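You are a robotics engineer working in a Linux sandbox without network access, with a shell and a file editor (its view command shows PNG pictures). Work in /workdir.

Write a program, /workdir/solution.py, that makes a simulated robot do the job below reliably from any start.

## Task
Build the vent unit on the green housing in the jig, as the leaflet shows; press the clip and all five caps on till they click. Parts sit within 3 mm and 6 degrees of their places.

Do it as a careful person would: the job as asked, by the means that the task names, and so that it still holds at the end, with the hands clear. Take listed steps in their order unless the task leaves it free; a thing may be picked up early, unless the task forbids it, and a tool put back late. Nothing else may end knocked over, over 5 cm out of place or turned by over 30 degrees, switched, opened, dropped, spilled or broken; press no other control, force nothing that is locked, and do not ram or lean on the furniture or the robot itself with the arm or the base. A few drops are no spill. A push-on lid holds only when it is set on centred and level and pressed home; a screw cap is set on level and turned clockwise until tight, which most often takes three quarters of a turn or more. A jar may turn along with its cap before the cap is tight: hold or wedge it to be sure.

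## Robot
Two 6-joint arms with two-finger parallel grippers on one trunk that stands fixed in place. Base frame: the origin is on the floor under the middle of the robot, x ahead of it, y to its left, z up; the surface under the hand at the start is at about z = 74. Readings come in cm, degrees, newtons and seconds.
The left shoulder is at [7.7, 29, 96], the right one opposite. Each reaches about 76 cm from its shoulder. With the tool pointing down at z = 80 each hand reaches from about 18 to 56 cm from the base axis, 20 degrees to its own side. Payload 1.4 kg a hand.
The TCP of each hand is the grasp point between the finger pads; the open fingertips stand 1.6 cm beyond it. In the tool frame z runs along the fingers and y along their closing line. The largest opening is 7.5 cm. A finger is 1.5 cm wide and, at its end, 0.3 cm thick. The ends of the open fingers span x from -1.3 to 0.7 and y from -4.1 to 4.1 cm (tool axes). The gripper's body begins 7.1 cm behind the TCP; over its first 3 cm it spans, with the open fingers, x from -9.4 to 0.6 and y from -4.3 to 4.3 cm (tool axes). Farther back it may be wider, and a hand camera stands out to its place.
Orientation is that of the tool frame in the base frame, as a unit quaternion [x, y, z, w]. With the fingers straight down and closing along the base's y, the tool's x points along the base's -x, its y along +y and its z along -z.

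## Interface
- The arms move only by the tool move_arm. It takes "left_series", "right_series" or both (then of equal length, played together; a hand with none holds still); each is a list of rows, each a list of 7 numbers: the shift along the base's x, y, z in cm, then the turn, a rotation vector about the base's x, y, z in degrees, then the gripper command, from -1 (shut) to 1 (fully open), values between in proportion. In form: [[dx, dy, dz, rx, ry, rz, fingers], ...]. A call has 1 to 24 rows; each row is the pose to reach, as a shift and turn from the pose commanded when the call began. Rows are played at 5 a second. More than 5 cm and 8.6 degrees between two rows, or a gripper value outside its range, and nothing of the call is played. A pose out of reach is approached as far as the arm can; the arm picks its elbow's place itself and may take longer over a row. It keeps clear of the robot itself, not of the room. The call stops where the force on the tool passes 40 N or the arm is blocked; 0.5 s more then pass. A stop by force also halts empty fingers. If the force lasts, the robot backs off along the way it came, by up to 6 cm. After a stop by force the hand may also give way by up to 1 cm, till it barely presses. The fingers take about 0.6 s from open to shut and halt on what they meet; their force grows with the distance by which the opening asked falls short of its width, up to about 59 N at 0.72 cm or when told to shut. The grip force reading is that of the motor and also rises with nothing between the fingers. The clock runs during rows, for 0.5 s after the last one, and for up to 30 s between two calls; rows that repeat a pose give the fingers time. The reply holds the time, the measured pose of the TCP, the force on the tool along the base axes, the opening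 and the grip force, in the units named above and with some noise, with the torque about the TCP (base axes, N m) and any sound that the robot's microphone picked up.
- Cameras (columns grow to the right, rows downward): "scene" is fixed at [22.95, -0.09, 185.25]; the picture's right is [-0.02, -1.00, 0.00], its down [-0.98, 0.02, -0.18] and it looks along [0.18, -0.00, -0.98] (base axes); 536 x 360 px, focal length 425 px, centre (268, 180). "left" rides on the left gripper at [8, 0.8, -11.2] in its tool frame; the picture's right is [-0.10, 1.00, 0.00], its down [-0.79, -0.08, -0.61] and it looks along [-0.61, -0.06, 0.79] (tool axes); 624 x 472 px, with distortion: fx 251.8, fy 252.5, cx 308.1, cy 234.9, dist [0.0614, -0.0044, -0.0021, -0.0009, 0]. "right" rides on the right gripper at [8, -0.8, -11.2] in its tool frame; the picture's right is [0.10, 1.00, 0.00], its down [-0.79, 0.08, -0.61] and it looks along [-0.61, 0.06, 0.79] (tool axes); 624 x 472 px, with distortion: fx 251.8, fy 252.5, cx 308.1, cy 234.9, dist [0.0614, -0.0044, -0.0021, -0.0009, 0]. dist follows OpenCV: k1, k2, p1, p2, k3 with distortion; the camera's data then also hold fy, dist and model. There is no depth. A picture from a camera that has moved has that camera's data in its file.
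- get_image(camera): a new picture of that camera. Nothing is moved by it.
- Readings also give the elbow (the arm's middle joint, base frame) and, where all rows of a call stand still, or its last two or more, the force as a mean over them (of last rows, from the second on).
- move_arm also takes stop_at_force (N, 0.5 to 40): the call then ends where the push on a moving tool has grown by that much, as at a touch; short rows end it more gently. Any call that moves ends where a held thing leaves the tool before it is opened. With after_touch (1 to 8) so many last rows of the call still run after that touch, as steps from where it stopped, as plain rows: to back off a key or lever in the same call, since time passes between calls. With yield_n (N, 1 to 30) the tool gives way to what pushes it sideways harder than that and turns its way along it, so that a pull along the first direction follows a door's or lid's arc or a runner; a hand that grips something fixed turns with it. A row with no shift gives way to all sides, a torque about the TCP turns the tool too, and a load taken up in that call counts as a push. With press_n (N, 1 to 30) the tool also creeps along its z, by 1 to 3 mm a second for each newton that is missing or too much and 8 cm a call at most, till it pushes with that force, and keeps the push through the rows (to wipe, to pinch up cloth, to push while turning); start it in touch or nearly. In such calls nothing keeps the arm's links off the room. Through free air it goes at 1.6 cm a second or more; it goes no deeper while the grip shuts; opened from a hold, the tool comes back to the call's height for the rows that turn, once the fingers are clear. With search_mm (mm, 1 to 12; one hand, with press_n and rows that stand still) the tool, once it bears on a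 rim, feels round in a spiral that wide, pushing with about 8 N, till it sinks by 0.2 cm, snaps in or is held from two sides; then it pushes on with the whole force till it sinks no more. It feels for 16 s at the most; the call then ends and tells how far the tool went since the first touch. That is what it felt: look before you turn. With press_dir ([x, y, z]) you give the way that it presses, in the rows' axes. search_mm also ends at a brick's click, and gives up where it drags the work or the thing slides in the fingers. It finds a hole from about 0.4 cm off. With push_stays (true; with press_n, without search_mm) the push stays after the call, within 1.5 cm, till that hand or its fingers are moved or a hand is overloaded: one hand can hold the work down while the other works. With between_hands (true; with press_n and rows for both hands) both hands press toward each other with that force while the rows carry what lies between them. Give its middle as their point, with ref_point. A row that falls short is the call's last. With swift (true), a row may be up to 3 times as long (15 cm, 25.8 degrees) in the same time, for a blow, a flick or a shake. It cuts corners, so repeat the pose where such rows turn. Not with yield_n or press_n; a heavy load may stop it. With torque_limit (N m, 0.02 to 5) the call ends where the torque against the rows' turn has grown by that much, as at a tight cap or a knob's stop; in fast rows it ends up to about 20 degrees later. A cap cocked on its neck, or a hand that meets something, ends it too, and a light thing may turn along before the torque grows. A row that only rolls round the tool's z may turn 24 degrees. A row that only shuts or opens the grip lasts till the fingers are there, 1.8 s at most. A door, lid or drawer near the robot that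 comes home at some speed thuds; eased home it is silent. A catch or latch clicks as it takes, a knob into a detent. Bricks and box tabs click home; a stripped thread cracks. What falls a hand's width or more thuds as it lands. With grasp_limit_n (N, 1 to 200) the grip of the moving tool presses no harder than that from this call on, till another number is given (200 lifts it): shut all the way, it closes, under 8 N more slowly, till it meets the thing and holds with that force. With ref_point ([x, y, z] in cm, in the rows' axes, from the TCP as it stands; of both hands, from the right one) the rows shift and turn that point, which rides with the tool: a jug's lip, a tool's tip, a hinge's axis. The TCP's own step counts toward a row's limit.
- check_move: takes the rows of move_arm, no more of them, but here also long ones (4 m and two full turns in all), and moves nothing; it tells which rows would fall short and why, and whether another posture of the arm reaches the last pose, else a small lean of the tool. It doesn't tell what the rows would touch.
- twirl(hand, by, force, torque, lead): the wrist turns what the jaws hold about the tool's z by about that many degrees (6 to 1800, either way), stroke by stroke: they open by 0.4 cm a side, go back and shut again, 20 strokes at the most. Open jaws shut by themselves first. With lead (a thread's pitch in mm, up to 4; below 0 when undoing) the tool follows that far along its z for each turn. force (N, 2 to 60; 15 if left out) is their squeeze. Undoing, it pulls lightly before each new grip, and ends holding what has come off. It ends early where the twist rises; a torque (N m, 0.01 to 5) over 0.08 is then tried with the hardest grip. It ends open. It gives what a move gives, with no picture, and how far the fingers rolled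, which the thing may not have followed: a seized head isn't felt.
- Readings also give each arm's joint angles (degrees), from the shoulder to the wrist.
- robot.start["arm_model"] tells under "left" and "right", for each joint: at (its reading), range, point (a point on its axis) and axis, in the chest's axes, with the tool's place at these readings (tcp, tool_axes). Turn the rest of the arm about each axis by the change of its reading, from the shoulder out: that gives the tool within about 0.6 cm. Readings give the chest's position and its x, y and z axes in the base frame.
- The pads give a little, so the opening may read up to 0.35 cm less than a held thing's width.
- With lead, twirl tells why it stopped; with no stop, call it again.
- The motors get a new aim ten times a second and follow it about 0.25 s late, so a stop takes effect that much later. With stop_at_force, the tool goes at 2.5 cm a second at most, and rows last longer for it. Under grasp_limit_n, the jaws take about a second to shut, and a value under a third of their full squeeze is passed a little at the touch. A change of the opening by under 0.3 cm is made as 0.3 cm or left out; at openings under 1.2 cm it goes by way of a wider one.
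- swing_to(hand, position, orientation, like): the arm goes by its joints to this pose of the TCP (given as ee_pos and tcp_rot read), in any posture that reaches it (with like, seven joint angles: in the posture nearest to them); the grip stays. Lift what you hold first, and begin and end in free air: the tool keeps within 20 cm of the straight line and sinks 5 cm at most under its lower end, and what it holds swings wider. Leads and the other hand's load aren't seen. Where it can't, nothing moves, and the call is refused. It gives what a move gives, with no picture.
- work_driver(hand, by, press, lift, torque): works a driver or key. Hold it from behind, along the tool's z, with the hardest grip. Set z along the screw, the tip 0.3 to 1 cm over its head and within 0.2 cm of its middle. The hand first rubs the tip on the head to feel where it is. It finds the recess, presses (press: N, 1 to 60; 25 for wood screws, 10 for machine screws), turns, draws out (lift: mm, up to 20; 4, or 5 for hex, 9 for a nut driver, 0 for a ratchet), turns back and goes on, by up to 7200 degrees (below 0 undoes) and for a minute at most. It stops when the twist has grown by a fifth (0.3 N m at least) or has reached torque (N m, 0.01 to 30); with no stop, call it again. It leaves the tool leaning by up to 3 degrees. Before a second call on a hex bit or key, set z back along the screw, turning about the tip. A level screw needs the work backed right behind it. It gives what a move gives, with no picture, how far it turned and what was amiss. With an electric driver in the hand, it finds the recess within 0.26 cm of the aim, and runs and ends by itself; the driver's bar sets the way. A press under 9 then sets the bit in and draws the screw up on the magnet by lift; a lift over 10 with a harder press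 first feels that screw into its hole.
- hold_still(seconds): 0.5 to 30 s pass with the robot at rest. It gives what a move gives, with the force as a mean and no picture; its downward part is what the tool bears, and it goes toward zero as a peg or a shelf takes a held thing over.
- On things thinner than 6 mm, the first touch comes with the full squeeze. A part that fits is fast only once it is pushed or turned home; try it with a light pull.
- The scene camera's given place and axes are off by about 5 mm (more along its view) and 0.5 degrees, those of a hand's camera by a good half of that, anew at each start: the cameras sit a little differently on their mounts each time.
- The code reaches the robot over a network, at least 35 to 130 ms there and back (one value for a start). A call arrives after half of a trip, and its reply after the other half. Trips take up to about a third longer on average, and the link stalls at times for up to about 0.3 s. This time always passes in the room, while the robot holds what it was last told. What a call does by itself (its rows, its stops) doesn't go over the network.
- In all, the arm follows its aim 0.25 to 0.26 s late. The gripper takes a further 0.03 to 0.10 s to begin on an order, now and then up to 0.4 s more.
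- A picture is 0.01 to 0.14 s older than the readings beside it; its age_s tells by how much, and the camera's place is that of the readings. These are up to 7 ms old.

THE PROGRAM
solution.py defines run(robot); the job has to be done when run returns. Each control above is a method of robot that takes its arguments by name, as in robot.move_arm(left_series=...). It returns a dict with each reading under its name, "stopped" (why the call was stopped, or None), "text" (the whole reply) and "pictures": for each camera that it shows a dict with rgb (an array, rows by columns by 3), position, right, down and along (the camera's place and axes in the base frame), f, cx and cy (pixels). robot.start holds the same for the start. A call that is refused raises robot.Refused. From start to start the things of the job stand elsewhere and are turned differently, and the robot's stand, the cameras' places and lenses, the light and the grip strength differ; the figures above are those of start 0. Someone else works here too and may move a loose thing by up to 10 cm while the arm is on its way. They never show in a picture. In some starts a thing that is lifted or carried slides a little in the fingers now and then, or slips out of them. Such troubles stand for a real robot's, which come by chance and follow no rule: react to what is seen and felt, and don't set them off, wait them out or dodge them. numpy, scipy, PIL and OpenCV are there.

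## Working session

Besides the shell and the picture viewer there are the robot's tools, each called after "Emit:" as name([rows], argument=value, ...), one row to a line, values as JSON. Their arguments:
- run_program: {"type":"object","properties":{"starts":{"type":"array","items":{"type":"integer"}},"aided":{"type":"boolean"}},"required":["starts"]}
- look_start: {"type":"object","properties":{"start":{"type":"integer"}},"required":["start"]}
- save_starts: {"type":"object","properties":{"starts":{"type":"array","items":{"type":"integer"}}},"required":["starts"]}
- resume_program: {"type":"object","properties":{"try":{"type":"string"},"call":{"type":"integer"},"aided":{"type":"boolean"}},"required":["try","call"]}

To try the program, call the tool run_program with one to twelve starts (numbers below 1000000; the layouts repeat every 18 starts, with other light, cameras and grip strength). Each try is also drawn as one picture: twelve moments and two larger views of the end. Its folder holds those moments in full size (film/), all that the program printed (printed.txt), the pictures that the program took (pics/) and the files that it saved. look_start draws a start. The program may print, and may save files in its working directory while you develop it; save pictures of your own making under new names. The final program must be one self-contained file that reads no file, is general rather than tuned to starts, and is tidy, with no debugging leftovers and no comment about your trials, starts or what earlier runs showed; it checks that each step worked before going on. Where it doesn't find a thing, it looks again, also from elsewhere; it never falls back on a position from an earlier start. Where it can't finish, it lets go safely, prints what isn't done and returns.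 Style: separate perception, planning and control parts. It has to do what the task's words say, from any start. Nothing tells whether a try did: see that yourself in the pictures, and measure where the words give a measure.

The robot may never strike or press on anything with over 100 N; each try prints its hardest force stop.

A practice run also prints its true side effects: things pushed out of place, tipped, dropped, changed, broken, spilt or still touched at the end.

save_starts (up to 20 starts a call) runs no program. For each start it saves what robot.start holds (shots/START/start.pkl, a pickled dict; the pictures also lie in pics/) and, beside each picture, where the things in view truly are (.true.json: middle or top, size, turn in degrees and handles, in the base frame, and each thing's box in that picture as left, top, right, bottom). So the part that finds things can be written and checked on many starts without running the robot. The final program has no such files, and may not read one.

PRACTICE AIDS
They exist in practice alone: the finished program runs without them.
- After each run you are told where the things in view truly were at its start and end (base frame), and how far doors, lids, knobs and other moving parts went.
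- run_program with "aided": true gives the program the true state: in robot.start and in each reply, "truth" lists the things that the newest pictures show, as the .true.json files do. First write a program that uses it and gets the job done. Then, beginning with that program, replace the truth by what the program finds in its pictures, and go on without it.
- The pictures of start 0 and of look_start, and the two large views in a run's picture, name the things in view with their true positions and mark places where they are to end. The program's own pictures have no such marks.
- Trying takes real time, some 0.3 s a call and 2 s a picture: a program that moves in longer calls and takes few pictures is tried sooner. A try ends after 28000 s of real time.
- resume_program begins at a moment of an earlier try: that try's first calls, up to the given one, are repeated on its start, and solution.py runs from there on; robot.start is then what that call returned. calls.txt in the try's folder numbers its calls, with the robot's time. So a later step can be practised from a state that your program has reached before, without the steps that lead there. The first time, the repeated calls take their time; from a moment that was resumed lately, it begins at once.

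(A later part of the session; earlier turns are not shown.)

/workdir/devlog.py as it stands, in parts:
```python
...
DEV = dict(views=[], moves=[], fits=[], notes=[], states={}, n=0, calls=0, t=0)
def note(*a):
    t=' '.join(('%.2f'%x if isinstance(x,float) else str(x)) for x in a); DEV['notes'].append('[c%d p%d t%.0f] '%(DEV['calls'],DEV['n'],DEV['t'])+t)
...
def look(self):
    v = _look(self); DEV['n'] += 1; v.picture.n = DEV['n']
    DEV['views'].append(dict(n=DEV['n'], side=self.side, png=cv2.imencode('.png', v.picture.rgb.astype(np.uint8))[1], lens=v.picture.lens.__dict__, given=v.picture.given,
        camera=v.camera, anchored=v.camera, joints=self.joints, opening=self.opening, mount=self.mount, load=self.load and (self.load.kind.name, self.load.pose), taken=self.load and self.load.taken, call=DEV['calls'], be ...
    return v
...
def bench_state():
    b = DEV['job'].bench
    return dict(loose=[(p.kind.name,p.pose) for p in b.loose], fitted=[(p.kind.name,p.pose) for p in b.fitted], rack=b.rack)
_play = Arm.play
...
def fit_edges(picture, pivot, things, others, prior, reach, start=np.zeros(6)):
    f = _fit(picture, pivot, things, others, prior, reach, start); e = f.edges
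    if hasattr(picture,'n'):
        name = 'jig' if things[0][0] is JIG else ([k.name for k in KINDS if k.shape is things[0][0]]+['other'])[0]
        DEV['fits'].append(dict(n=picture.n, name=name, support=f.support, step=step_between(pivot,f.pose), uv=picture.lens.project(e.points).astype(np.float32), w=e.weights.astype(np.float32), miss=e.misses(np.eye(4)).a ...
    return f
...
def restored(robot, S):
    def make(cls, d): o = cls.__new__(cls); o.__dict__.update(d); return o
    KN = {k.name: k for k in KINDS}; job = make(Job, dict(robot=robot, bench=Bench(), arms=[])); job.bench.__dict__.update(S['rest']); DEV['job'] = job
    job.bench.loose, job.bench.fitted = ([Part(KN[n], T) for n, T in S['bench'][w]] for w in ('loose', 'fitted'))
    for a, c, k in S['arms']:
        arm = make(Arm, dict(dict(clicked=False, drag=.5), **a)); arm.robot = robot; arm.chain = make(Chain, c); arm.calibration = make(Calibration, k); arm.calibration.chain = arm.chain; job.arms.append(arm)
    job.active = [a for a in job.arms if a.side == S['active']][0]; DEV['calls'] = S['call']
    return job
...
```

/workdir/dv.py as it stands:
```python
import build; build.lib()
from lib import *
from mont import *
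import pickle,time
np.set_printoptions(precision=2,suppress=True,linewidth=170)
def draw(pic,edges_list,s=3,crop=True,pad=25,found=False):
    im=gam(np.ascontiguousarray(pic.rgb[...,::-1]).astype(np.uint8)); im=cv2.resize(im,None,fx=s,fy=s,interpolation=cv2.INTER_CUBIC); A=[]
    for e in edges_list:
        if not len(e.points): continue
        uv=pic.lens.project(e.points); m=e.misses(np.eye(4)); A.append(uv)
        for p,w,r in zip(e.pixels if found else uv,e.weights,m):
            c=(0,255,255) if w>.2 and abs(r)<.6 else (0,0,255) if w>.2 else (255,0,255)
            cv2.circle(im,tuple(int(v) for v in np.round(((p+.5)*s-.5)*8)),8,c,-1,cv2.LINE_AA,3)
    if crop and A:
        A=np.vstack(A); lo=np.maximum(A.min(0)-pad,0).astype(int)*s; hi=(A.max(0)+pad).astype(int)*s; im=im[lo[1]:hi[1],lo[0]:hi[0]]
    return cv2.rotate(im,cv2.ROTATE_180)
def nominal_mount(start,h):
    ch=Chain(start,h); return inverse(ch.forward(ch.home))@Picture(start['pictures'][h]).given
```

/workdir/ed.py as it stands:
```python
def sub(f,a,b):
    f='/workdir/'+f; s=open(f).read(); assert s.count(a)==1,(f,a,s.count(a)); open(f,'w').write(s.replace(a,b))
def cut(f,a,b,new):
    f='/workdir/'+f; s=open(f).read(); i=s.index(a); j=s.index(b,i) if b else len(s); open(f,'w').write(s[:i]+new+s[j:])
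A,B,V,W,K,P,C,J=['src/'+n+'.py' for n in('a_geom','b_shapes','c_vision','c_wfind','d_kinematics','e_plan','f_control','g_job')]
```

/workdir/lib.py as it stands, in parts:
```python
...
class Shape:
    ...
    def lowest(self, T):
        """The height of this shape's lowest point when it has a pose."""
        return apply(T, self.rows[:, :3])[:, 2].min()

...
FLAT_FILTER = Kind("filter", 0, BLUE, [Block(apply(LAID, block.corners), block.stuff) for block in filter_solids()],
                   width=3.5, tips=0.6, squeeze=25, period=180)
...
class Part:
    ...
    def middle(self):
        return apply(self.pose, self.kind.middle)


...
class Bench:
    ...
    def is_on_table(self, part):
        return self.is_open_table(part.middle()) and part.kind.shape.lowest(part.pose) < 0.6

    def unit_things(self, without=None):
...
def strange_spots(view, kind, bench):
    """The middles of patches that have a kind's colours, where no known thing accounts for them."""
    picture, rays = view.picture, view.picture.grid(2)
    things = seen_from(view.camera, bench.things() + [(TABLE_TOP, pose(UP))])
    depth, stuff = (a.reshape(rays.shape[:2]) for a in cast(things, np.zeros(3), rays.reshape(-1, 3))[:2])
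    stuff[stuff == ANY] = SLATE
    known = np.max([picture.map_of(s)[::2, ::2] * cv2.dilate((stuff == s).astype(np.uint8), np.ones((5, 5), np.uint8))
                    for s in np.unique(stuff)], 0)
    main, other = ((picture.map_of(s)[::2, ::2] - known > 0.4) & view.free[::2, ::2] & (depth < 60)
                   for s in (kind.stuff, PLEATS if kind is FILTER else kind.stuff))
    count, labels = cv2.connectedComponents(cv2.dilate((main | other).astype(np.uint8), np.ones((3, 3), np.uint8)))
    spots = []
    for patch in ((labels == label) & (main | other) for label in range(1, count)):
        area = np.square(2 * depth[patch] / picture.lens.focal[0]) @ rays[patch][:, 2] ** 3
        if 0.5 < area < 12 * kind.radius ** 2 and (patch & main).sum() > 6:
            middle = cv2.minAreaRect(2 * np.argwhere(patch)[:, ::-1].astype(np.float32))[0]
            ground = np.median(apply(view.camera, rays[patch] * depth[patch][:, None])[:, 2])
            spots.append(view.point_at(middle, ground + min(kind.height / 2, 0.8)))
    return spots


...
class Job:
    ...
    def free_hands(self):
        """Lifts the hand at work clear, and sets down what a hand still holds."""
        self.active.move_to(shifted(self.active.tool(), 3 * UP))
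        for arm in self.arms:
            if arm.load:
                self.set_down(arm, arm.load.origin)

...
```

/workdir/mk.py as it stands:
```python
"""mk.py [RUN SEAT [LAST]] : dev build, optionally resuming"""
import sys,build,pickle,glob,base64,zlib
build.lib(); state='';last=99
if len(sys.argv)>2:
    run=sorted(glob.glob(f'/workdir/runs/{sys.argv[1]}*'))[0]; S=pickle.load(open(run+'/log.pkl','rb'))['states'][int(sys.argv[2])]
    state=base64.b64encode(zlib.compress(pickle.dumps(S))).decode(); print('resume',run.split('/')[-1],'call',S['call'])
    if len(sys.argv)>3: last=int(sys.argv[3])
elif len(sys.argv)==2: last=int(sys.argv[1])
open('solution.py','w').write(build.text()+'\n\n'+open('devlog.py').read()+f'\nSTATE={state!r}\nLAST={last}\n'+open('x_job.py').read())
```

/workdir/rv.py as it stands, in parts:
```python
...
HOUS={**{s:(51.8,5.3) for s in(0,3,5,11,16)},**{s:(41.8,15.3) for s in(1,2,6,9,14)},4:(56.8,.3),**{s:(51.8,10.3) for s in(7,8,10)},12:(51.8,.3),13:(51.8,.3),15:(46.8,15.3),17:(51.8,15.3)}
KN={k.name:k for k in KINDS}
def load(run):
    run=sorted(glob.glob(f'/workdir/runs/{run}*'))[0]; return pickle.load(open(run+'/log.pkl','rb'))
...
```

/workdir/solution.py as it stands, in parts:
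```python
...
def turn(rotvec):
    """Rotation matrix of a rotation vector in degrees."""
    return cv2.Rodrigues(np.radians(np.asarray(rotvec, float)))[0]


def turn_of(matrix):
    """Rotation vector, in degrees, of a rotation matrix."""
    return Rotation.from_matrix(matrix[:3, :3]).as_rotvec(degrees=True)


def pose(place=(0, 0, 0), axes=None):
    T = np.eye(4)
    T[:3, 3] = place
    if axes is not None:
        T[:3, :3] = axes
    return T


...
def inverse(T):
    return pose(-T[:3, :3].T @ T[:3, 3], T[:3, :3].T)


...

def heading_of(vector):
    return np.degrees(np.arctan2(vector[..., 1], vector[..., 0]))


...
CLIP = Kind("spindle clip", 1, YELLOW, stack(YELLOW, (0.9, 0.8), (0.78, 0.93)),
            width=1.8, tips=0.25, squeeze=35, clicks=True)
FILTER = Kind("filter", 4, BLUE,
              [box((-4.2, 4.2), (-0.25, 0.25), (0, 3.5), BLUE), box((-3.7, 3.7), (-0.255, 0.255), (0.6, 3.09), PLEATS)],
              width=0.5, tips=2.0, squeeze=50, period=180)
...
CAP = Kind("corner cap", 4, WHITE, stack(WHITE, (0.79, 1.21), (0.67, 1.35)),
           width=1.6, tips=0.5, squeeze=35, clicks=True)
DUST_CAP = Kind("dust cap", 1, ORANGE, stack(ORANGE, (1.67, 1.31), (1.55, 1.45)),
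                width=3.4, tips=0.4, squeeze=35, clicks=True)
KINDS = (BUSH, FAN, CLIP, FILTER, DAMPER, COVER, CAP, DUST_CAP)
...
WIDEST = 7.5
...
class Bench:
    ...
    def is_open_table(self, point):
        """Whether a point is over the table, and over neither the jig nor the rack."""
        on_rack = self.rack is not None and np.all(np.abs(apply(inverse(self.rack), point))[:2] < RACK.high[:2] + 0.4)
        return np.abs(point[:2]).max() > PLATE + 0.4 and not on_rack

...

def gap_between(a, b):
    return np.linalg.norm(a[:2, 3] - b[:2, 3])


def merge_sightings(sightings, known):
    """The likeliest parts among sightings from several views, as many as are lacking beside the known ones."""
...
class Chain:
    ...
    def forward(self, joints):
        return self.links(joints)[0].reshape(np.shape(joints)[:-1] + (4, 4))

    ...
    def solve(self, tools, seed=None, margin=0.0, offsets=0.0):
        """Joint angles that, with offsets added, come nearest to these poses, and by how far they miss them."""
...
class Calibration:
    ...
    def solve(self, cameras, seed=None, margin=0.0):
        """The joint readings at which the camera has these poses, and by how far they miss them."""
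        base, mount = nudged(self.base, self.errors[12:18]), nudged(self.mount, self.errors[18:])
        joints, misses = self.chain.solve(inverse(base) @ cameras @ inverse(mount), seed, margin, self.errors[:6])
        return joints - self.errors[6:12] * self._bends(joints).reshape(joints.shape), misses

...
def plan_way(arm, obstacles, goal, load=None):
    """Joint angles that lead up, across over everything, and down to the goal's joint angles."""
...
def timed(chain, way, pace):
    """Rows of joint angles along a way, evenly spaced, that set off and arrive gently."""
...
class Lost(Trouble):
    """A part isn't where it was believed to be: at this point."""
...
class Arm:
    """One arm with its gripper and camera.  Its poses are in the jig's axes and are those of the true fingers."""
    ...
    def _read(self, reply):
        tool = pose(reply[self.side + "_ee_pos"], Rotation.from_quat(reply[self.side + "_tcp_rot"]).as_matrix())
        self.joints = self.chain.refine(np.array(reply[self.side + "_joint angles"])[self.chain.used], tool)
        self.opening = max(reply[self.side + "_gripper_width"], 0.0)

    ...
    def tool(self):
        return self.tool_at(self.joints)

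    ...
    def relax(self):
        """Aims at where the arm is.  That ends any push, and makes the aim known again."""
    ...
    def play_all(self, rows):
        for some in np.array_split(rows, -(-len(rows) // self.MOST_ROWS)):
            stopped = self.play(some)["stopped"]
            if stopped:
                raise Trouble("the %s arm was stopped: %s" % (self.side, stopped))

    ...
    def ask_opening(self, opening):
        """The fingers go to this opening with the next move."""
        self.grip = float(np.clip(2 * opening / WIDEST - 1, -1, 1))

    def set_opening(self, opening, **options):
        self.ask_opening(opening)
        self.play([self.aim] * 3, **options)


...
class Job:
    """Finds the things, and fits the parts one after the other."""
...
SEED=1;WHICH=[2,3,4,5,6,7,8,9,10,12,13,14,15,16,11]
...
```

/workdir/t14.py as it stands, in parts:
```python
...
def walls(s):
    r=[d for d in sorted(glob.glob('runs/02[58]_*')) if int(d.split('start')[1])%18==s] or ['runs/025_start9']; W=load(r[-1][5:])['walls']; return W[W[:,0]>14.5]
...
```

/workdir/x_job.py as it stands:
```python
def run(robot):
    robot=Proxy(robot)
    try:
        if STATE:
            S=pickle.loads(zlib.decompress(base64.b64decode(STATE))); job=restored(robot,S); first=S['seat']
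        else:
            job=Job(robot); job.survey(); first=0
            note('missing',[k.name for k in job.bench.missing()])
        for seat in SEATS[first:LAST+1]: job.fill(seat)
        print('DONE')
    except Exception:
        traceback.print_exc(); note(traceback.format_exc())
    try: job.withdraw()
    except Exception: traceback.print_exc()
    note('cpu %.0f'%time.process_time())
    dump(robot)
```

```bash
cd /workdir && cat > x_slip.py <<'EOF'

rng=np.random.default_rng(SEED+int(time.time())%100000*0); DROPPED=set()
_travel=Arm.travel
def travel(arm,obstacles,goal):
    k=len(DEV['job'].bench.fitted)
    if not arm.load or k not in WHICH or k in DROPPED: return _travel(arm,obstacles,goal)
    DROPPED.add(k); share=np.random.default_rng(SEED+k+int(abs(arm.joints[0])*1000)).uniform(0.15,1.0)
    way=plan_way(arm,obstacles,goal,arm.load); arm.correction=np.eye(4)
    rows=timed(arm.chain,np.vstack([arm.aim,way]),1.0)
    k=int(np.clip(share*len(rows),1,len(rows)-1)); load=arm.load
    if k>20: arm.play_all(rows[:k-18]); rows=rows[k-18:]; k=18
    rows=rows[:k+2]
    begin=arm.chain.forward(arm.aim); g=2*(load.kind.width+0.7)/WIDEST-1
    series=[[float(v) for v in (*(tool-begin)[:3,3],*turn_of(tool@inverse(begin)),arm.grip if i<k-1 else g)] for i,tool in enumerate(arm.chain.forward(np.array(rows)))]
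    arm._read(arm.robot.move_arm(**{arm.side+'_series':series})); arm.aim=rows[-1]; arm.load=None; arm.ask_opening(0)
    arm.relax(); arm._read(arm.robot.hold_still(seconds=1))
    p=(arm.tool()@load.pose)[:3,3]; note('DROP',load.kind.name,'%.2f'%share,p)
    raise Lost("the %s was dropped for practice"%load.kind.name,p)
Arm.travel=travel
EOF
python3 - <<'EOF'
from ed import *
s=open('/workdir/devlog.py').read()
s=s.replace("dict(loose=[(p.kind.name,p.pose) for p in b.loose]","dict(loose=[(NAME(p.kind),p.pose) for p in b.loose], fallen=[p.fallen for p in b.loose]")
s=s.replace("self.load and (self.load.kind.name, self.load.pose)","self.load and (NAME(self.load.kind), self.load.pose)")
s=s.replace("def note(*a):","NAME=lambda k: 'flat' if k is FLAT_FILTER else k.name\ndef note(*a):")
s=s.replace("KN = {k.name: k for k in KINDS};","KN = dict({k.name: k for k in KINDS}, flat=FLAT_FILTER);")
s=s.replace("    for a, c, k in S['arms']:\n        arm = make","    for p, f in zip(job.bench.loose, S['bench'].get('fallen', [])): p.fallen = f\n    for a, c, k in S['arms']:\n        arm = make")
s=s.replace("[k.name for k in KINDS if k.shape","[k.name for k in KINDS+(FLAT_FILTER,) if k.shape")
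open('/workdir/devlog.py','w').write(s)
sub('rv.py',"KN={k.name:k for k in KINDS}","KN=dict({k.name:k for k in KINDS},flat=FLAT_FILTER)")
EOF
python3 mk.py 034_start36 0 2 && (echo "SEED=1;WHICH=[0,1,2]"; cat x_slip.py) >> solution.py
```

```text
resume 034_start36 call 38
```

Emit:
resume_program(try="034_start36", call=38, aided=true)

```text
start 36: the program ran to its end; ended at 436 s after 272 calls; force stops 0; side effects: none; picture: runs/036_start36/film.png
truly, at the start (base frame, cm): brass bush middle [35.5, 9.0, 75.2], turned 87.0 degrees; fan wheel middle [65.0, -15.2, 75.1], turned 89.0 degrees; pleated filter middle [60.8, 38.0, 76.9], turned 0.0 degrees; rubber damper middle [52.8, -20.4, 74.6], turned -59.0 degrees; pleated filter middle [60.8, 33.5, 76.9], turned 0.0 degrees; rubber damper middle [43.9, -9.7, 74.6], turned -68.0 degrees; pleated filter middle [60.8, 29.0, 76.9], turned 0.0 degrees; rubber damper middle [38.4, -28.3, 74.6], turned -94.0 degrees; pleated filter middle [60.8, 24.5, 76.9], turned 0.0 degrees; rubber damper middle [33.5, -29.6, 74.6], turned 98.0 degrees; slotted vent cover middle [42.5, 35.9, 75.0], turned -126.0 degrees; spindle clip middle [65.6, 4.6, 74.5], turned 120.0 degrees; corner cap middle [36.4, 3.7, 74.7], turned 148.0 degrees; corner cap middle [48.3, -46.4, 74.7], turned 6.0 degrees; corner cap middle [47.6, -21.4, 74.7], turned -20.0 degrees; corner cap middle [48.6, -12.1, 74.7], turned 91.0 degrees
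truly, at the end (base frame, cm): brass bush middle [51.8, 5.3, 76.4], turned 96.0 degrees; fan wheel middle [51.8, 5.4, 76.6], turned 116.0 degrees; pleated filter middle [60.8, 38.0, 76.9], turned 0.0 degrees; rubber damper middle [52.8, -20.4, 74.6], turned -59.0 degrees; pleated filter middle [60.8, 33.5, 76.9], turned 0.0 degrees; rubber damper middle [43.9, -9.7, 74.6], turned -68.0 degrees; pleated filter middle [60.8, 29.0, 76.9], turned 0.0 degrees; rubber damper middle [38.4, -28.3, 74.6], turned -94.0 degrees; pleated filter middle [60.8, 24.5, 76.9], turned 0.0 degrees; rubber damper middle [33.5, -29.6, 74.6], turned 98.0 degrees; slotted vent cover middle [42.5, 35.9, 75.0], turned -126.0 degrees; spindle clip middle [51.8, 5.3, 78.2], turned 123.0 degrees; corner cap middle [36.4, 3.7, 74.7], turned 148.0 degrees; corner cap middle [48.3, -46.4, 74.7], turned 6.0 degrees; corner cap middle [47.6, -21.4, 74.7], turned -20.0 degrees; corner cap middle [48.6, -12.1, 74.7], turned 91.0 degrees
Beginning this step anew: the brass bush was dropped for practice
Beginning this step anew: the fan wheel was dropped for practice
Beginning this step anew: the spindle clip was dropped for practice
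DONE
```

```bash
cd /workdir && cat > nt.sh <<'EOF'
#!/bin/bash
# recovery-related notes of a run
for d in runs/$1*; do echo "## $d"; grep -E "=== seat|DROP|TROUBLE|found|inspect|cost|take|REFUSED|Stuck|Error|stopped|heard|File" $d/notes.txt | cut -c1-${2:-150}; done
EOF
chmod +x nt.sh; ./nt.sh 036
```

```text
## runs/036_start36
[c38 p0 t0] === seat 0
[c38 p0 t0] brass bush cost 3.9 [-16.35   3.87] -> [0.   0.   1.18] tilt 0
[c54 p2 t83]   take left lean 21 err [0.02 0.03 0.01] [-0.12  0.11 -0.13] open 1.10
[c57 p2 t88] DROP brass bush 0.36 [-9.84  1.04  8.91]
[c57 p2 t88]   TROUBLE the brass bush was dropped for practice
[c66 p6 t101]   inspect [-14.06   2.36   1.23] 3 ('score 207', array([-13.77,   2.34,   1.33]), array([0.01, 0.02, 1.  ]))
[c66 p6 t101]   found brass bush False [-13.77   2.34   1.23] tilt 0
[c66 p6 t101] brass bush cost 3.7 [-13.77   2.34] -> [0.   0.   1.18] tilt 0
[c82 p8 t122]   take left lean 21 err [0.02 0.11 0.07] [-0.05  0.05 -0.03] open 1.10
[c109 p11 t150] === seat 1
[c109 p11 t150] fan wheel cost 6.1 [ 13.34 -20.75] -> [0.   0.   1.43] tilt 0
[c122 p13 t169]   take right lean 32 err [0.07 0.04 0.06] [-0.11  0.1  -0.44] open 2.27
[c125 p13 t173] DROP fan wheel 0.33 [ 11.24 -15.55   7.29]
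[c125 p13 t173]   TROUBLE the fan wheel was dropped for practice
[c134 p17 t186]   inspect [ 12.96 -20.43   1.09] 3 ('score 510', array([ 13.12, -20.65,   1.04]), array([0.  , 0.01, 1.  ]))
[c134 p17 t186]   found fan wheel False [ 13.12 -20.65   1.09] tilt 0
[c134 p17 t186] fan wheel cost 5.9 [ 13.12 -20.65] -> [0.   0.   1.43] tilt 0
[c149 p19 t202]   take right lean 32 err [ 0.07  0.05 -0.2 ] [-0.51 -0.12 -0.57] open 2.27
[c175 p23 t228] === seat 2
[c175 p23 t228] spindle clip cost 12.4 [13.92 -0.67] -> [-15.   9.   0.] tilt 0
[c189 p25 t248]   take right lean 50 err [-0.07 -0.13 -0.17] [ 0.05 -0.03  0.23] open 1.67
[c192 p25 t254] DROP spindle clip 0.68 [-8.11  9.1   7.82]
[c192 p25 t254]   TROUBLE the spindle clip was dropped for practice
[c202 p29 t273]   inspect [-5.87 16.93  0.47] 3 ('score 171', array([-6.01, 16.97,  0.09]), array([ 0.03, -0.06, -1.  ]))
[c202 p29 t273]   found spindle clip True [-6.01 16.97  0.52] tilt 176
[c202 p29 t273] spindle clip cost 34.6 [-6.02 17.  ] -> [-18.03 -15.08   0.93] tilt 92
[c217 p31 t299]   take right lean 125 err [-0.1  -0.02 -0.09] [-0.09  0.01  0.02] open 1.66
[c238 p35 t331]   inspect [-18.23 -15.59   0.41] 3 ('score 122', array([-18.33, -15.45,   0.79]), array([ 0.01, -1.  ,  0.01]))
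[c238 p35 t331]   found spindle clip True [-18.33 -15.45   0.91] tilt 89
[c238 p35 t331] spindle clip cost 3.4 [-18.34 -14.99] -> [-18.   -15.19   0.05] tilt 3
[c253 p37 t354]   take right lean 36 err [ 0.09 -0.03 -0.03] [ 0.11 -0.05 -0.12] open 1.67
[c273 p41 t385]   inspect [-17.97 -15.27   0.55] 3 ('score 101', array([-18.13, -15.26,   0.66]), array([0.04, 0.01, 1.  ]))
[c273 p41 t385]   found spindle clip False [-18.13 -15.26   0.47] tilt 0
[c273 p41 t385] spindle clip cost 5.3 [-18.13 -15.26] -> [0.  0.  3.7] tilt 0
[c287 p43 t408]   take left lean 27 err [ 0.02 -0.09 -0.08] [-0.01 -0.01 -0.05] open 1.67
[c305 p45 t426]     reply move_arm heard: snap
```

```bash
cd /workdir && python3 mk.py 034_start37 3 6 && (echo "SEED=1;WHICH=[3,4,5,6]"; cat x_slip.py) >> solution.py
```

```text
resume 034_start37 call 192
```

Emit:
resume_program(try="034_start37", call=192, aided=true)

```text
start 37: the program ran to its end; ended at 647 s after 262 calls; force stops 0; side effects: none; picture: runs/037_start37/film.png
truly, at the start (base frame, cm): brass bush middle [27.5, 21.2, 75.2], turned -34.0 degrees; fan wheel middle [60.4, -13.2, 75.1], turned 136.0 degrees; pleated filter middle [50.8, 48.0, 76.9], turned 0.0 degrees; rubber damper middle [43.4, -23.0, 74.6], turned -8.0 degrees; pleated filter middle [50.8, 43.5, 76.9], turned 0.0 degrees; rubber damper middle [37.6, -23.1, 74.6], turned 10.0 degrees; pleated filter middle [50.8, 39.0, 76.9], turned 0.0 degrees; rubber damper middle [32.4, -35.2, 74.6], turned 124.0 degrees; pleated filter middle [50.8, 34.5, 76.9], turned 0.0 degrees; rubber damper middle [25.8, 12.5, 74.6], turned -39.0 degrees; slotted vent cover middle [33.9, 45.2, 75.0], turned 98.0 degrees; spindle clip middle [22.3, 26.1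, 74.5], turned 116.0 degrees; corner cap middle [31.4, -13.7, 74.7], turned -36.0 degrees; corner cap middle [31.2, 13.8, 74.7], turned 152.0 degrees; corner cap middle [47.7, -1.5, 74.7], turned 132.0 degrees; corner cap middle [31.7, -1.8, 74.7], turned 115.0 degrees
truly, at the end (base frame, cm): fan wheel middle [41.8, 15.3, 76.6], turned -166.0 degrees; pleated filter middle [35.5, 15.3, 76.9], turned -90.0 degrees; rubber damper middle [43.4, -23.0, 74.6], turned -8.0 degrees; pleated filter middle [41.8, 21.7, 76.9], turned 0.0 degrees; rubber damper middle [37.6, -23.1, 74.6], turned 10.0 degrees; pleated filter middle [41.8, 9.0, 76.9], turned 0.0 degrees; rubber damper middle [32.4, -35.2, 74.6], turned 124.0 degrees; pleated filter middle [48.2, 15.3, 76.9], turned -90.0 degrees; rubber damper middle [25.8, 12.5, 74.6], turned -39.0 degrees; slotted vent cover middle [33.9, 45.2, 75.0], turned 98.0 degrees; spindle clip middle [41.8, 15.3, 78.2], turned 146.0 degrees; corner cap middle [31.4, -13.7, 74.7], turned -36.0 degrees; corner cap middle [31.2, 13.8, 74.7], turned 152.0 degrees; corner cap middle [47.7, -1.5, 74.7], turned 132.0 degrees; corner cap middle [31.7, -1.8, 74.7], turned 115.0 degrees; dust cap middle [56.7, 12.9, 74.7], turned 32.0 degrees
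Beginning this step anew: the filter was dropped for practice
Beginning this step anew: the filter was dropped for practice
Beginning this step anew: the filter was dropped for practice
Beginning this step anew: the filter was dropped for practice
DONE
```

```bash
cd /workdir && ./nt.sh 037
```

```text
## runs/037_start37
[c192 p0 t0] === seat 3
[c192 p0 t0] filter cost 3.2 [ 9.11 19.45] -> [6.3  0.   1.18] tilt 0
[c201 p2 t288]   take left lean 7 err [ 0.04 -0.   -0.06] [-0.03  0.05 -0.15] open 0.42
[c204 p2 t292] DROP filter 0.24 [ 8.63 15.42  7.75]
[c204 p2 t292]   TROUBLE the filter was dropped for practice
[c213 p6 t305]   inspect [ 9.11 19.45  2.95] 3 ('score 300', array([ 8.98, 19.28,  3.1 ]), array([-0.,  0.,  1.]))
[c213 p6 t305]   found filter False [ 9.11 19.45  2.95] tilt 0
[c213 p6 t305] filter cost 3.2 [ 9.11 19.45] -> [6.3  0.   1.18] tilt 0
[c222 p8 t321]   take left lean 7 err [-0.06 -0.1  -0.1 ] [-0.11 -0.02 -0.25] open 0.42
[c259 p13 t368] === seat 4
[c259 p13 t368] filter cost 2.3 [ 9.1  23.95] -> [-0.   -6.3   1.18] tilt 0
[c268 p15 t378]   take left lean 7 err [ 0.    0.05 -0.18] [ 0.02  0.04 -0.21] open 0.42
[c271 p15 t383] DROP filter 0.53 [5.36 3.28 7.84]
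[c271 p15 t383]   TROUBLE the filter was dropped for practice
[c280 p19 t399]   inspect [ 7.53 15.59  0.89] 3 ('score 234', array([ 6.9 , 14.62,  1.79]), array([0., 0., 1.]))
[c280 p19 t399]   found filter True [ 6.9  14.62  1.79] tilt 0
[c280 p19 t399] filter cost 1.8 [ 6.9  14.62] -> [-0.   -6.3   1.18] tilt 0
[c290 p21 t416]   take left lean 7 err [ 0.14 -0.02  0.06] [0.15 0.01 0.02] open 0.40
[c326 p27 t461] === seat 5
[c326 p27 t461] filter cost 2.2 [ 9.09 28.45] -> [0.   6.3  1.18] tilt 0
[c336 p29 t473]   take left lean 7 err [-0.02  0.04 -0.11] [-0.    0.04 -0.15] open 0.42
[c339 p29 t479] DROP filter 0.66 [2.05 8.71 7.88]
[c339 p29 t479]   TROUBLE the filter was dropped for practice
[c348 p33 t495]   inspect [ 6.68 15.82  0.84] 3 ('score 278', array([ 6.04, 15.32,  1.94]), array([-0.01,  0.01, -1.  ]))
[c348 p33 t495]   found filter True [ 6.04 15.32  1.94] tilt 1
[c348 p33 t495] filter cost 1.7 [ 6.02 15.33] -> [0.   6.3  1.18] tilt 0
[c357 p35 t511]   take left lean 7 err [ 0.05 -0.01 -0.16] [ 0.04  0.01 -0.16] open 0.40
[c388 p40 t549] === seat 6
[c388 p40 t549] filter cost 3.3 [ 9.08 32.95] -> [-6.3   0.    1.18] tilt 0
[c397 p42 t560]   take left lean 14 err [-0.01 -0.06 -0.01] [-0.01 -0.08 -0.19] open 0.40
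[c400 p42 t564] DROP filter 0.32 [ 7.98 20.66  8.55]
[c400 p42 t564]   TROUBLE the filter was dropped for practice
[c410 p46 t582]   inspect [ 8.57 29.89  2.81] 3 ('score 293', array([ 8.54, 29.8 ,  2.94]), array([-0., -0., -1.]))
[c410 p46 t582]   found filter True [ 8.54 29.8   2.94] tilt 0
[c410 p46 t582] filter cost 3.1 [ 8.54 29.79] -> [-6.3   0.    1.18] tilt 0
[c418 p48 t598]   take left lean 7 err [-0.04  0.04  0.03] [-0.    0.04  0.04] open 0.39
```

View /workdir/runs/037_start37/film.png

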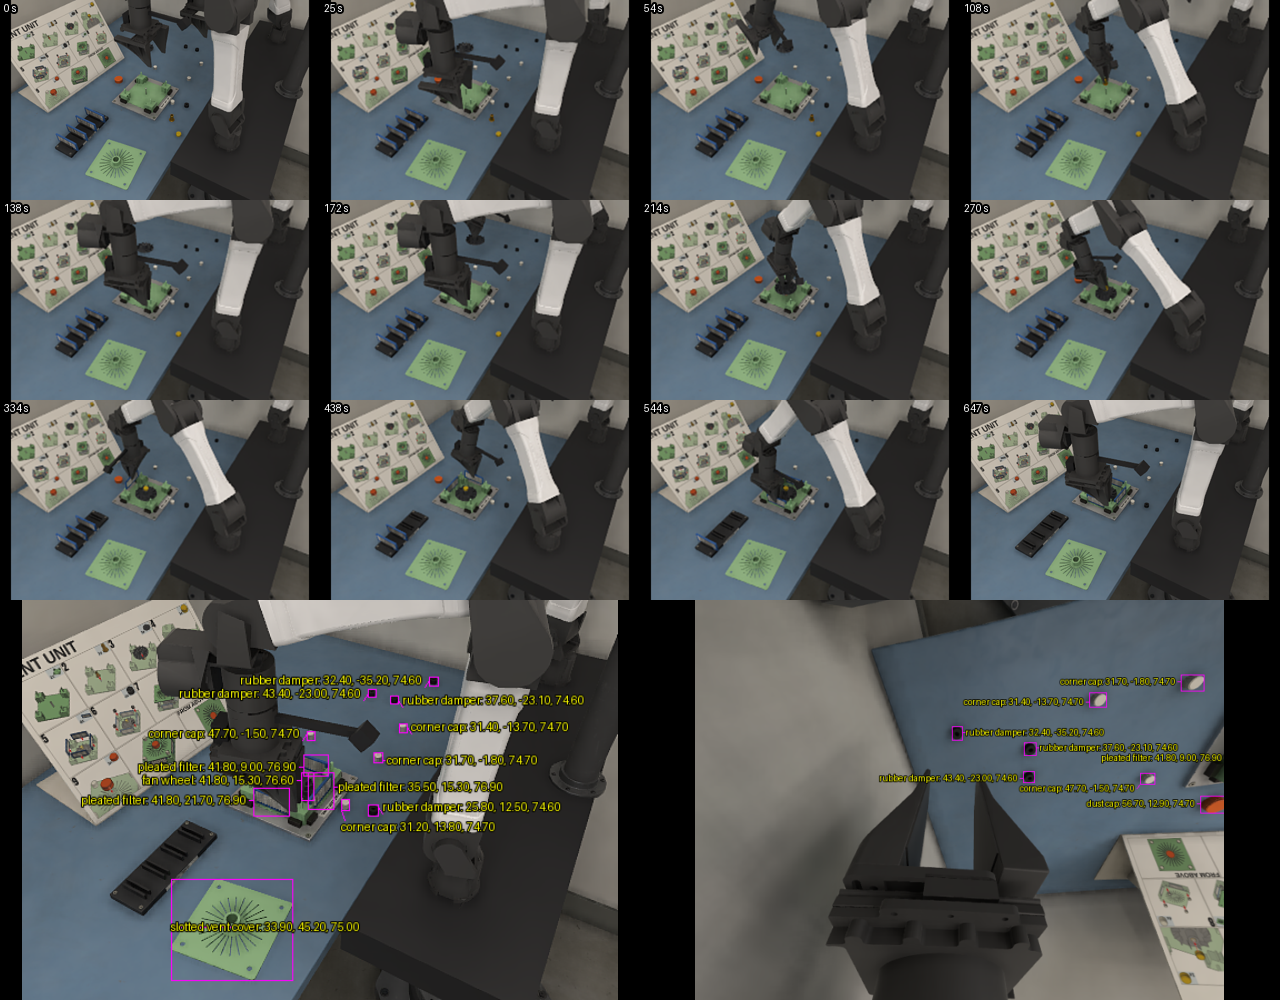

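```bash
cd /workdir && cat > x_flat.py <<'EOF'

DROPPED=set()
_travel=Arm.travel
def travel(arm,obstacles,goal):
    k=len(DEV['job'].bench.fitted)
    if not arm.load or k not in WHICH or k in DROPPED: return _travel(arm,obstacles,goal)
    DROPPED.add(k); x,y,yaw,tilt=WHICH[k]; load=arm.load
    P=arm.tool()@load.pose; P=pose([x,y,4.0],turn([0,0,yaw])@P[:3,:3]@turn(tilt))
    _travel(arm,obstacles,arm.solve(P@inverse(load.pose),margin=1)[0])
    arm.load=None; arm.set_opening(load.kind.width+3); arm.set_opening(0)
    p=(arm.tool()@load.pose)[:3,3]; note('DROP',load.kind.name,p)
    raise Lost("the %s was dropped for practice"%load.kind.name,p)
Arm.travel=travel
EOF
python3 mk.py 034_start37 3 4 && (echo "WHICH={3:(0,16,10,[35,0,0]),4:(2,-16,-40,[-35,0,0])}"; cat x_flat.py) >> solution.py
```

```text
resume 034_start37 call 192
```

Emit:
resume_program(try="034_start37", call=192, aided=true)

```text
start 37: the program ran to its end; ended at 587 s after 199 calls; force stops 0; side effects: none; picture: runs/038_start37/film.png
truly, at the start (base frame, cm): brass bush middle [27.5, 21.2, 75.2], turned -34.0 degrees; fan wheel middle [60.4, -13.2, 75.1], turned 136.0 degrees; pleated filter middle [50.8, 48.0, 76.9], turned 0.0 degrees; rubber damper middle [43.4, -23.0, 74.6], turned -8.0 degrees; pleated filter middle [50.8, 43.5, 76.9], turned 0.0 degrees; rubber damper middle [37.6, -23.1, 74.6], turned 10.0 degrees; pleated filter middle [50.8, 39.0, 76.9], turned 0.0 degrees; rubber damper middle [32.4, -35.2, 74.6], turned 124.0 degrees; pleated filter middle [50.8, 34.5, 76.9], turned 0.0 degrees; rubber damper middle [25.8, 12.5, 74.6], turned -39.0 degrees; slotted vent cover middle [33.9, 45.2, 75.0], turned 98.0 degrees; spindle clip middle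 [22.3, 26.1, 74.5], turned 116.0 degrees; corner cap middle [31.4, -13.7, 74.7], turned -36.0 degrees; corner cap middle [31.2, 13.8, 74.7], turned 152.0 degrees; corner cap middle [47.7, -1.5, 74.7], turned 132.0 degrees; corner cap middle [31.7, -1.8, 74.7], turned 115.0 degrees
truly, at the end (base frame, cm): fan wheel middle [41.8, 15.3, 76.6], turned -166.0 degrees; pleated filter middle [50.8, 48.0, 76.9], turned 0.0 degrees; rubber damper middle [43.4, -23.0, 74.6], turned -8.0 degrees; pleated filter middle [50.8, 43.5, 76.9], turned 0.0 degrees; rubber damper middle [37.6, -23.1, 74.6], turned 10.0 degrees; pleated filter middle [41.8, 8.9, 76.9], turned 180.0 degrees; rubber damper middle [32.4, -35.2, 74.6], turned 124.0 degrees; pleated filter middle [48.1, 15.3, 76.9], turned 90.0 degrees; rubber damper middle [25.8, 12.5, 74.6], turned -39.0 degrees; slotted vent cover middle [33.9, 45.2, 75.0], turned 98.0 degrees; spindle clip middle [41.8, 15.3, 78.2], turned 146.0 degrees; corner cap middle [31.4, -13.7, 74.7], turned -36.0 degrees; corner cap middle [31.2, 13.8, 74.7], turned 152.0 degrees; corner cap middle [47.8, -1.4, 74.7], turned 131.0 degrees; corner cap middle [31.7, -1.8, 74.7], turned 115.0 degrees; dust cap middle [56.7, 12.9, 74.7], turned 32.0 degrees
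Beginning this step anew: the filter was dropped for practice
Beginning this step anew: the filter was dropped for practice
DONE
```

```bash
cd /workdir && ./nt.sh 038 220
```

```text
## runs/038_start37
[c192 p0 t0] === seat 3
[c192 p0 t0] filter cost 3.2 [ 9.11 19.45] -> [6.3  0.   1.18] tilt 0
[c201 p2 t288]   take left lean 7 err [ 0.04 -0.04 -0.09] [ 0.03 -0.03 -0.25] open 0.42
[c204 p2 t294] DROP filter [-0.1  15.91  4.02]
[c204 p2 t294]   TROUBLE the filter was dropped for practice
[c215 p7 t317]   inspect [-2.1  17.22  1.49] 3 ('score 470', array([-1.37, 17.37,  0.69]), array([ 0.1 , -0.99,  0.07]))
[c215 p7 t317]   found filter True [-1.37 17.37  0.69] tilt 4
[c215 p7 t317] filter cost 3.2 [-1.38 17.35] -> [  1.06 -29.47  19.75] tilt 90
[c215 p7 t317] filter cost 9.1 [  1.01 -29.23] -> [6.3  0.   2.01] tilt 6
[c229 p9 t338]   take left lean 0 err [-0.05  0.05 -0.5 ] [-0.03  0.3  -0.54] open 3.45
[c240 p11 t355]   take right lean 37 err [-0.05 -0.02  0.  ] [-0.02 -0.01 -0.04] open 0.40
[c297 p18 t436] === seat 4
[c297 p18 t436] filter cost 2.3 [ 9.1  23.95] -> [-0.   -6.3   1.18] tilt 0
[c306 p20 t451]   take left lean 7 err [0.05 0.03 0.  ] [0.06 0.02 0.01] open 0.39
[c309 p20 t459] DROP filter [  2.18 -15.99   4.24]
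[c309 p20 t459]   TROUBLE the filter was dropped for practice
[c319 p24 t476]   inspect [  0.24 -17.37   0.89] 3 ('score 465', array([  0.28, -17.55,   0.64]), array([ 0.56,  0.83, -0.  ]))
[c319 p24 t476]   found filter True [  0.28 -17.55   0.64] tilt 2
[c319 p24 t476] filter cost 4.8 [  0.27 -17.55] -> [-8.76  3.9  19.75] tilt 90
[c319 p24 t476] filter cost 3.0 [-8.97  3.78] -> [-0.   -6.3   1.18] tilt 0
[c338 p26 t507]   take right lean 0 err [ 0.   -0.01 -0.62] [ 0.1   0.1  -0.63] open 3.43
[c348 p28 t525]   take left lean 7 err [-0.07 -0.05 -0.06] [-0.02 -0.   -0.05] open 0.40
```

```bash
cd /workdir && python3 - <<'EOF'
from ed import *
sub(B,'''        return self.is_open_table(part.middle()) and part.kind.shape.lowest(part.pose) < 0.6
''','''        beside = any(gap_between(other.pose, part.pose) < 1.2 * other.kind.radius + part.kind.radius
                     for other in self.loose if other is not part)
        return self.is_open_table(part.middle()) and not (beside and part.kind.shape.lowest(part.pose) > 0.6)

    def is_walled_off(self, point):
        """Whether a wall is between the jig and a point."""
        way = np.linspace([0, 0], point[:2], 80)
        return np.linalg.norm(way[:, None] - self.walls[:, :2], axis=-1).min(initial=np.inf) < 0.8
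''')
sub(W,'''def gap_between(a, b):
    return np.linalg.norm(a[:2, 3] - b[:2, 3])


''','')
sub(A,'def heading_of(vector):','''def gap_between(A, B):
    """How far apart two poses are, seen from above."""
    return np.linalg.norm(A[:2, 3] - B[:2, 3])


def heading_of(vector):''')
sub(W,'''min(kind.height / 2, 0.8)))
    return spots
''','''min(kind.height / 2, 0.8)))
    return [spot for spot in spots if not bench.is_walled_off(spot)]
''')
s=open('x_slip.py').read()
s=s.replace("rng=np.random.default_rng(SEED+int(time.time())%100000*0); DROPPED=set()","DROPPED=set()")
s=s.replace("k=len(DEV['job'].bench.fitted)","k=max(DEV['states'])")
s=s.replace("    DROPPED.add(k); share=np.random.default_rng(SEED+k+int(abs(arm.joints[0])*1000)).uniform(0.15,1.0)\n","    DROPPED.add(k); rng=np.random.default_rng(SEED+k+int(abs(arm.joints[0])*1000)); share=rng.uniform(0.3,1.1)\n    if rng.uniform()>CHANCE: return _travel(arm,obstacles,goal)\n")
s+='''
_fill2=Job.fill
def fill2(self,seat):
    try: _fill2(self,seat)
    except Stuck as why:
        note('STUCK',why); print('STUCK',why)
        if seat.kind not in (CAP,CLIP,FILTER,DUST_CAP): raise
        self.bench.loose=[p for p in self.bench.loose if not p.fallen]; self.bench.lost=[]
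        if any(a.load for a in self.arms): self.free_hands()
Job.fill=fill2
'''
open('x_slip.py','w').write(s)
s=open('nt.sh').read().replace('Stuck|','STUCK|Stuck|'); open('nt.sh','w').write(s)
EOF
python3 mk.py 99 && (echo "SEED=1;WHICH=range(17);CHANCE=0.5"; cat x_slip.py) >> solution.py
```

```text
(no output)
```

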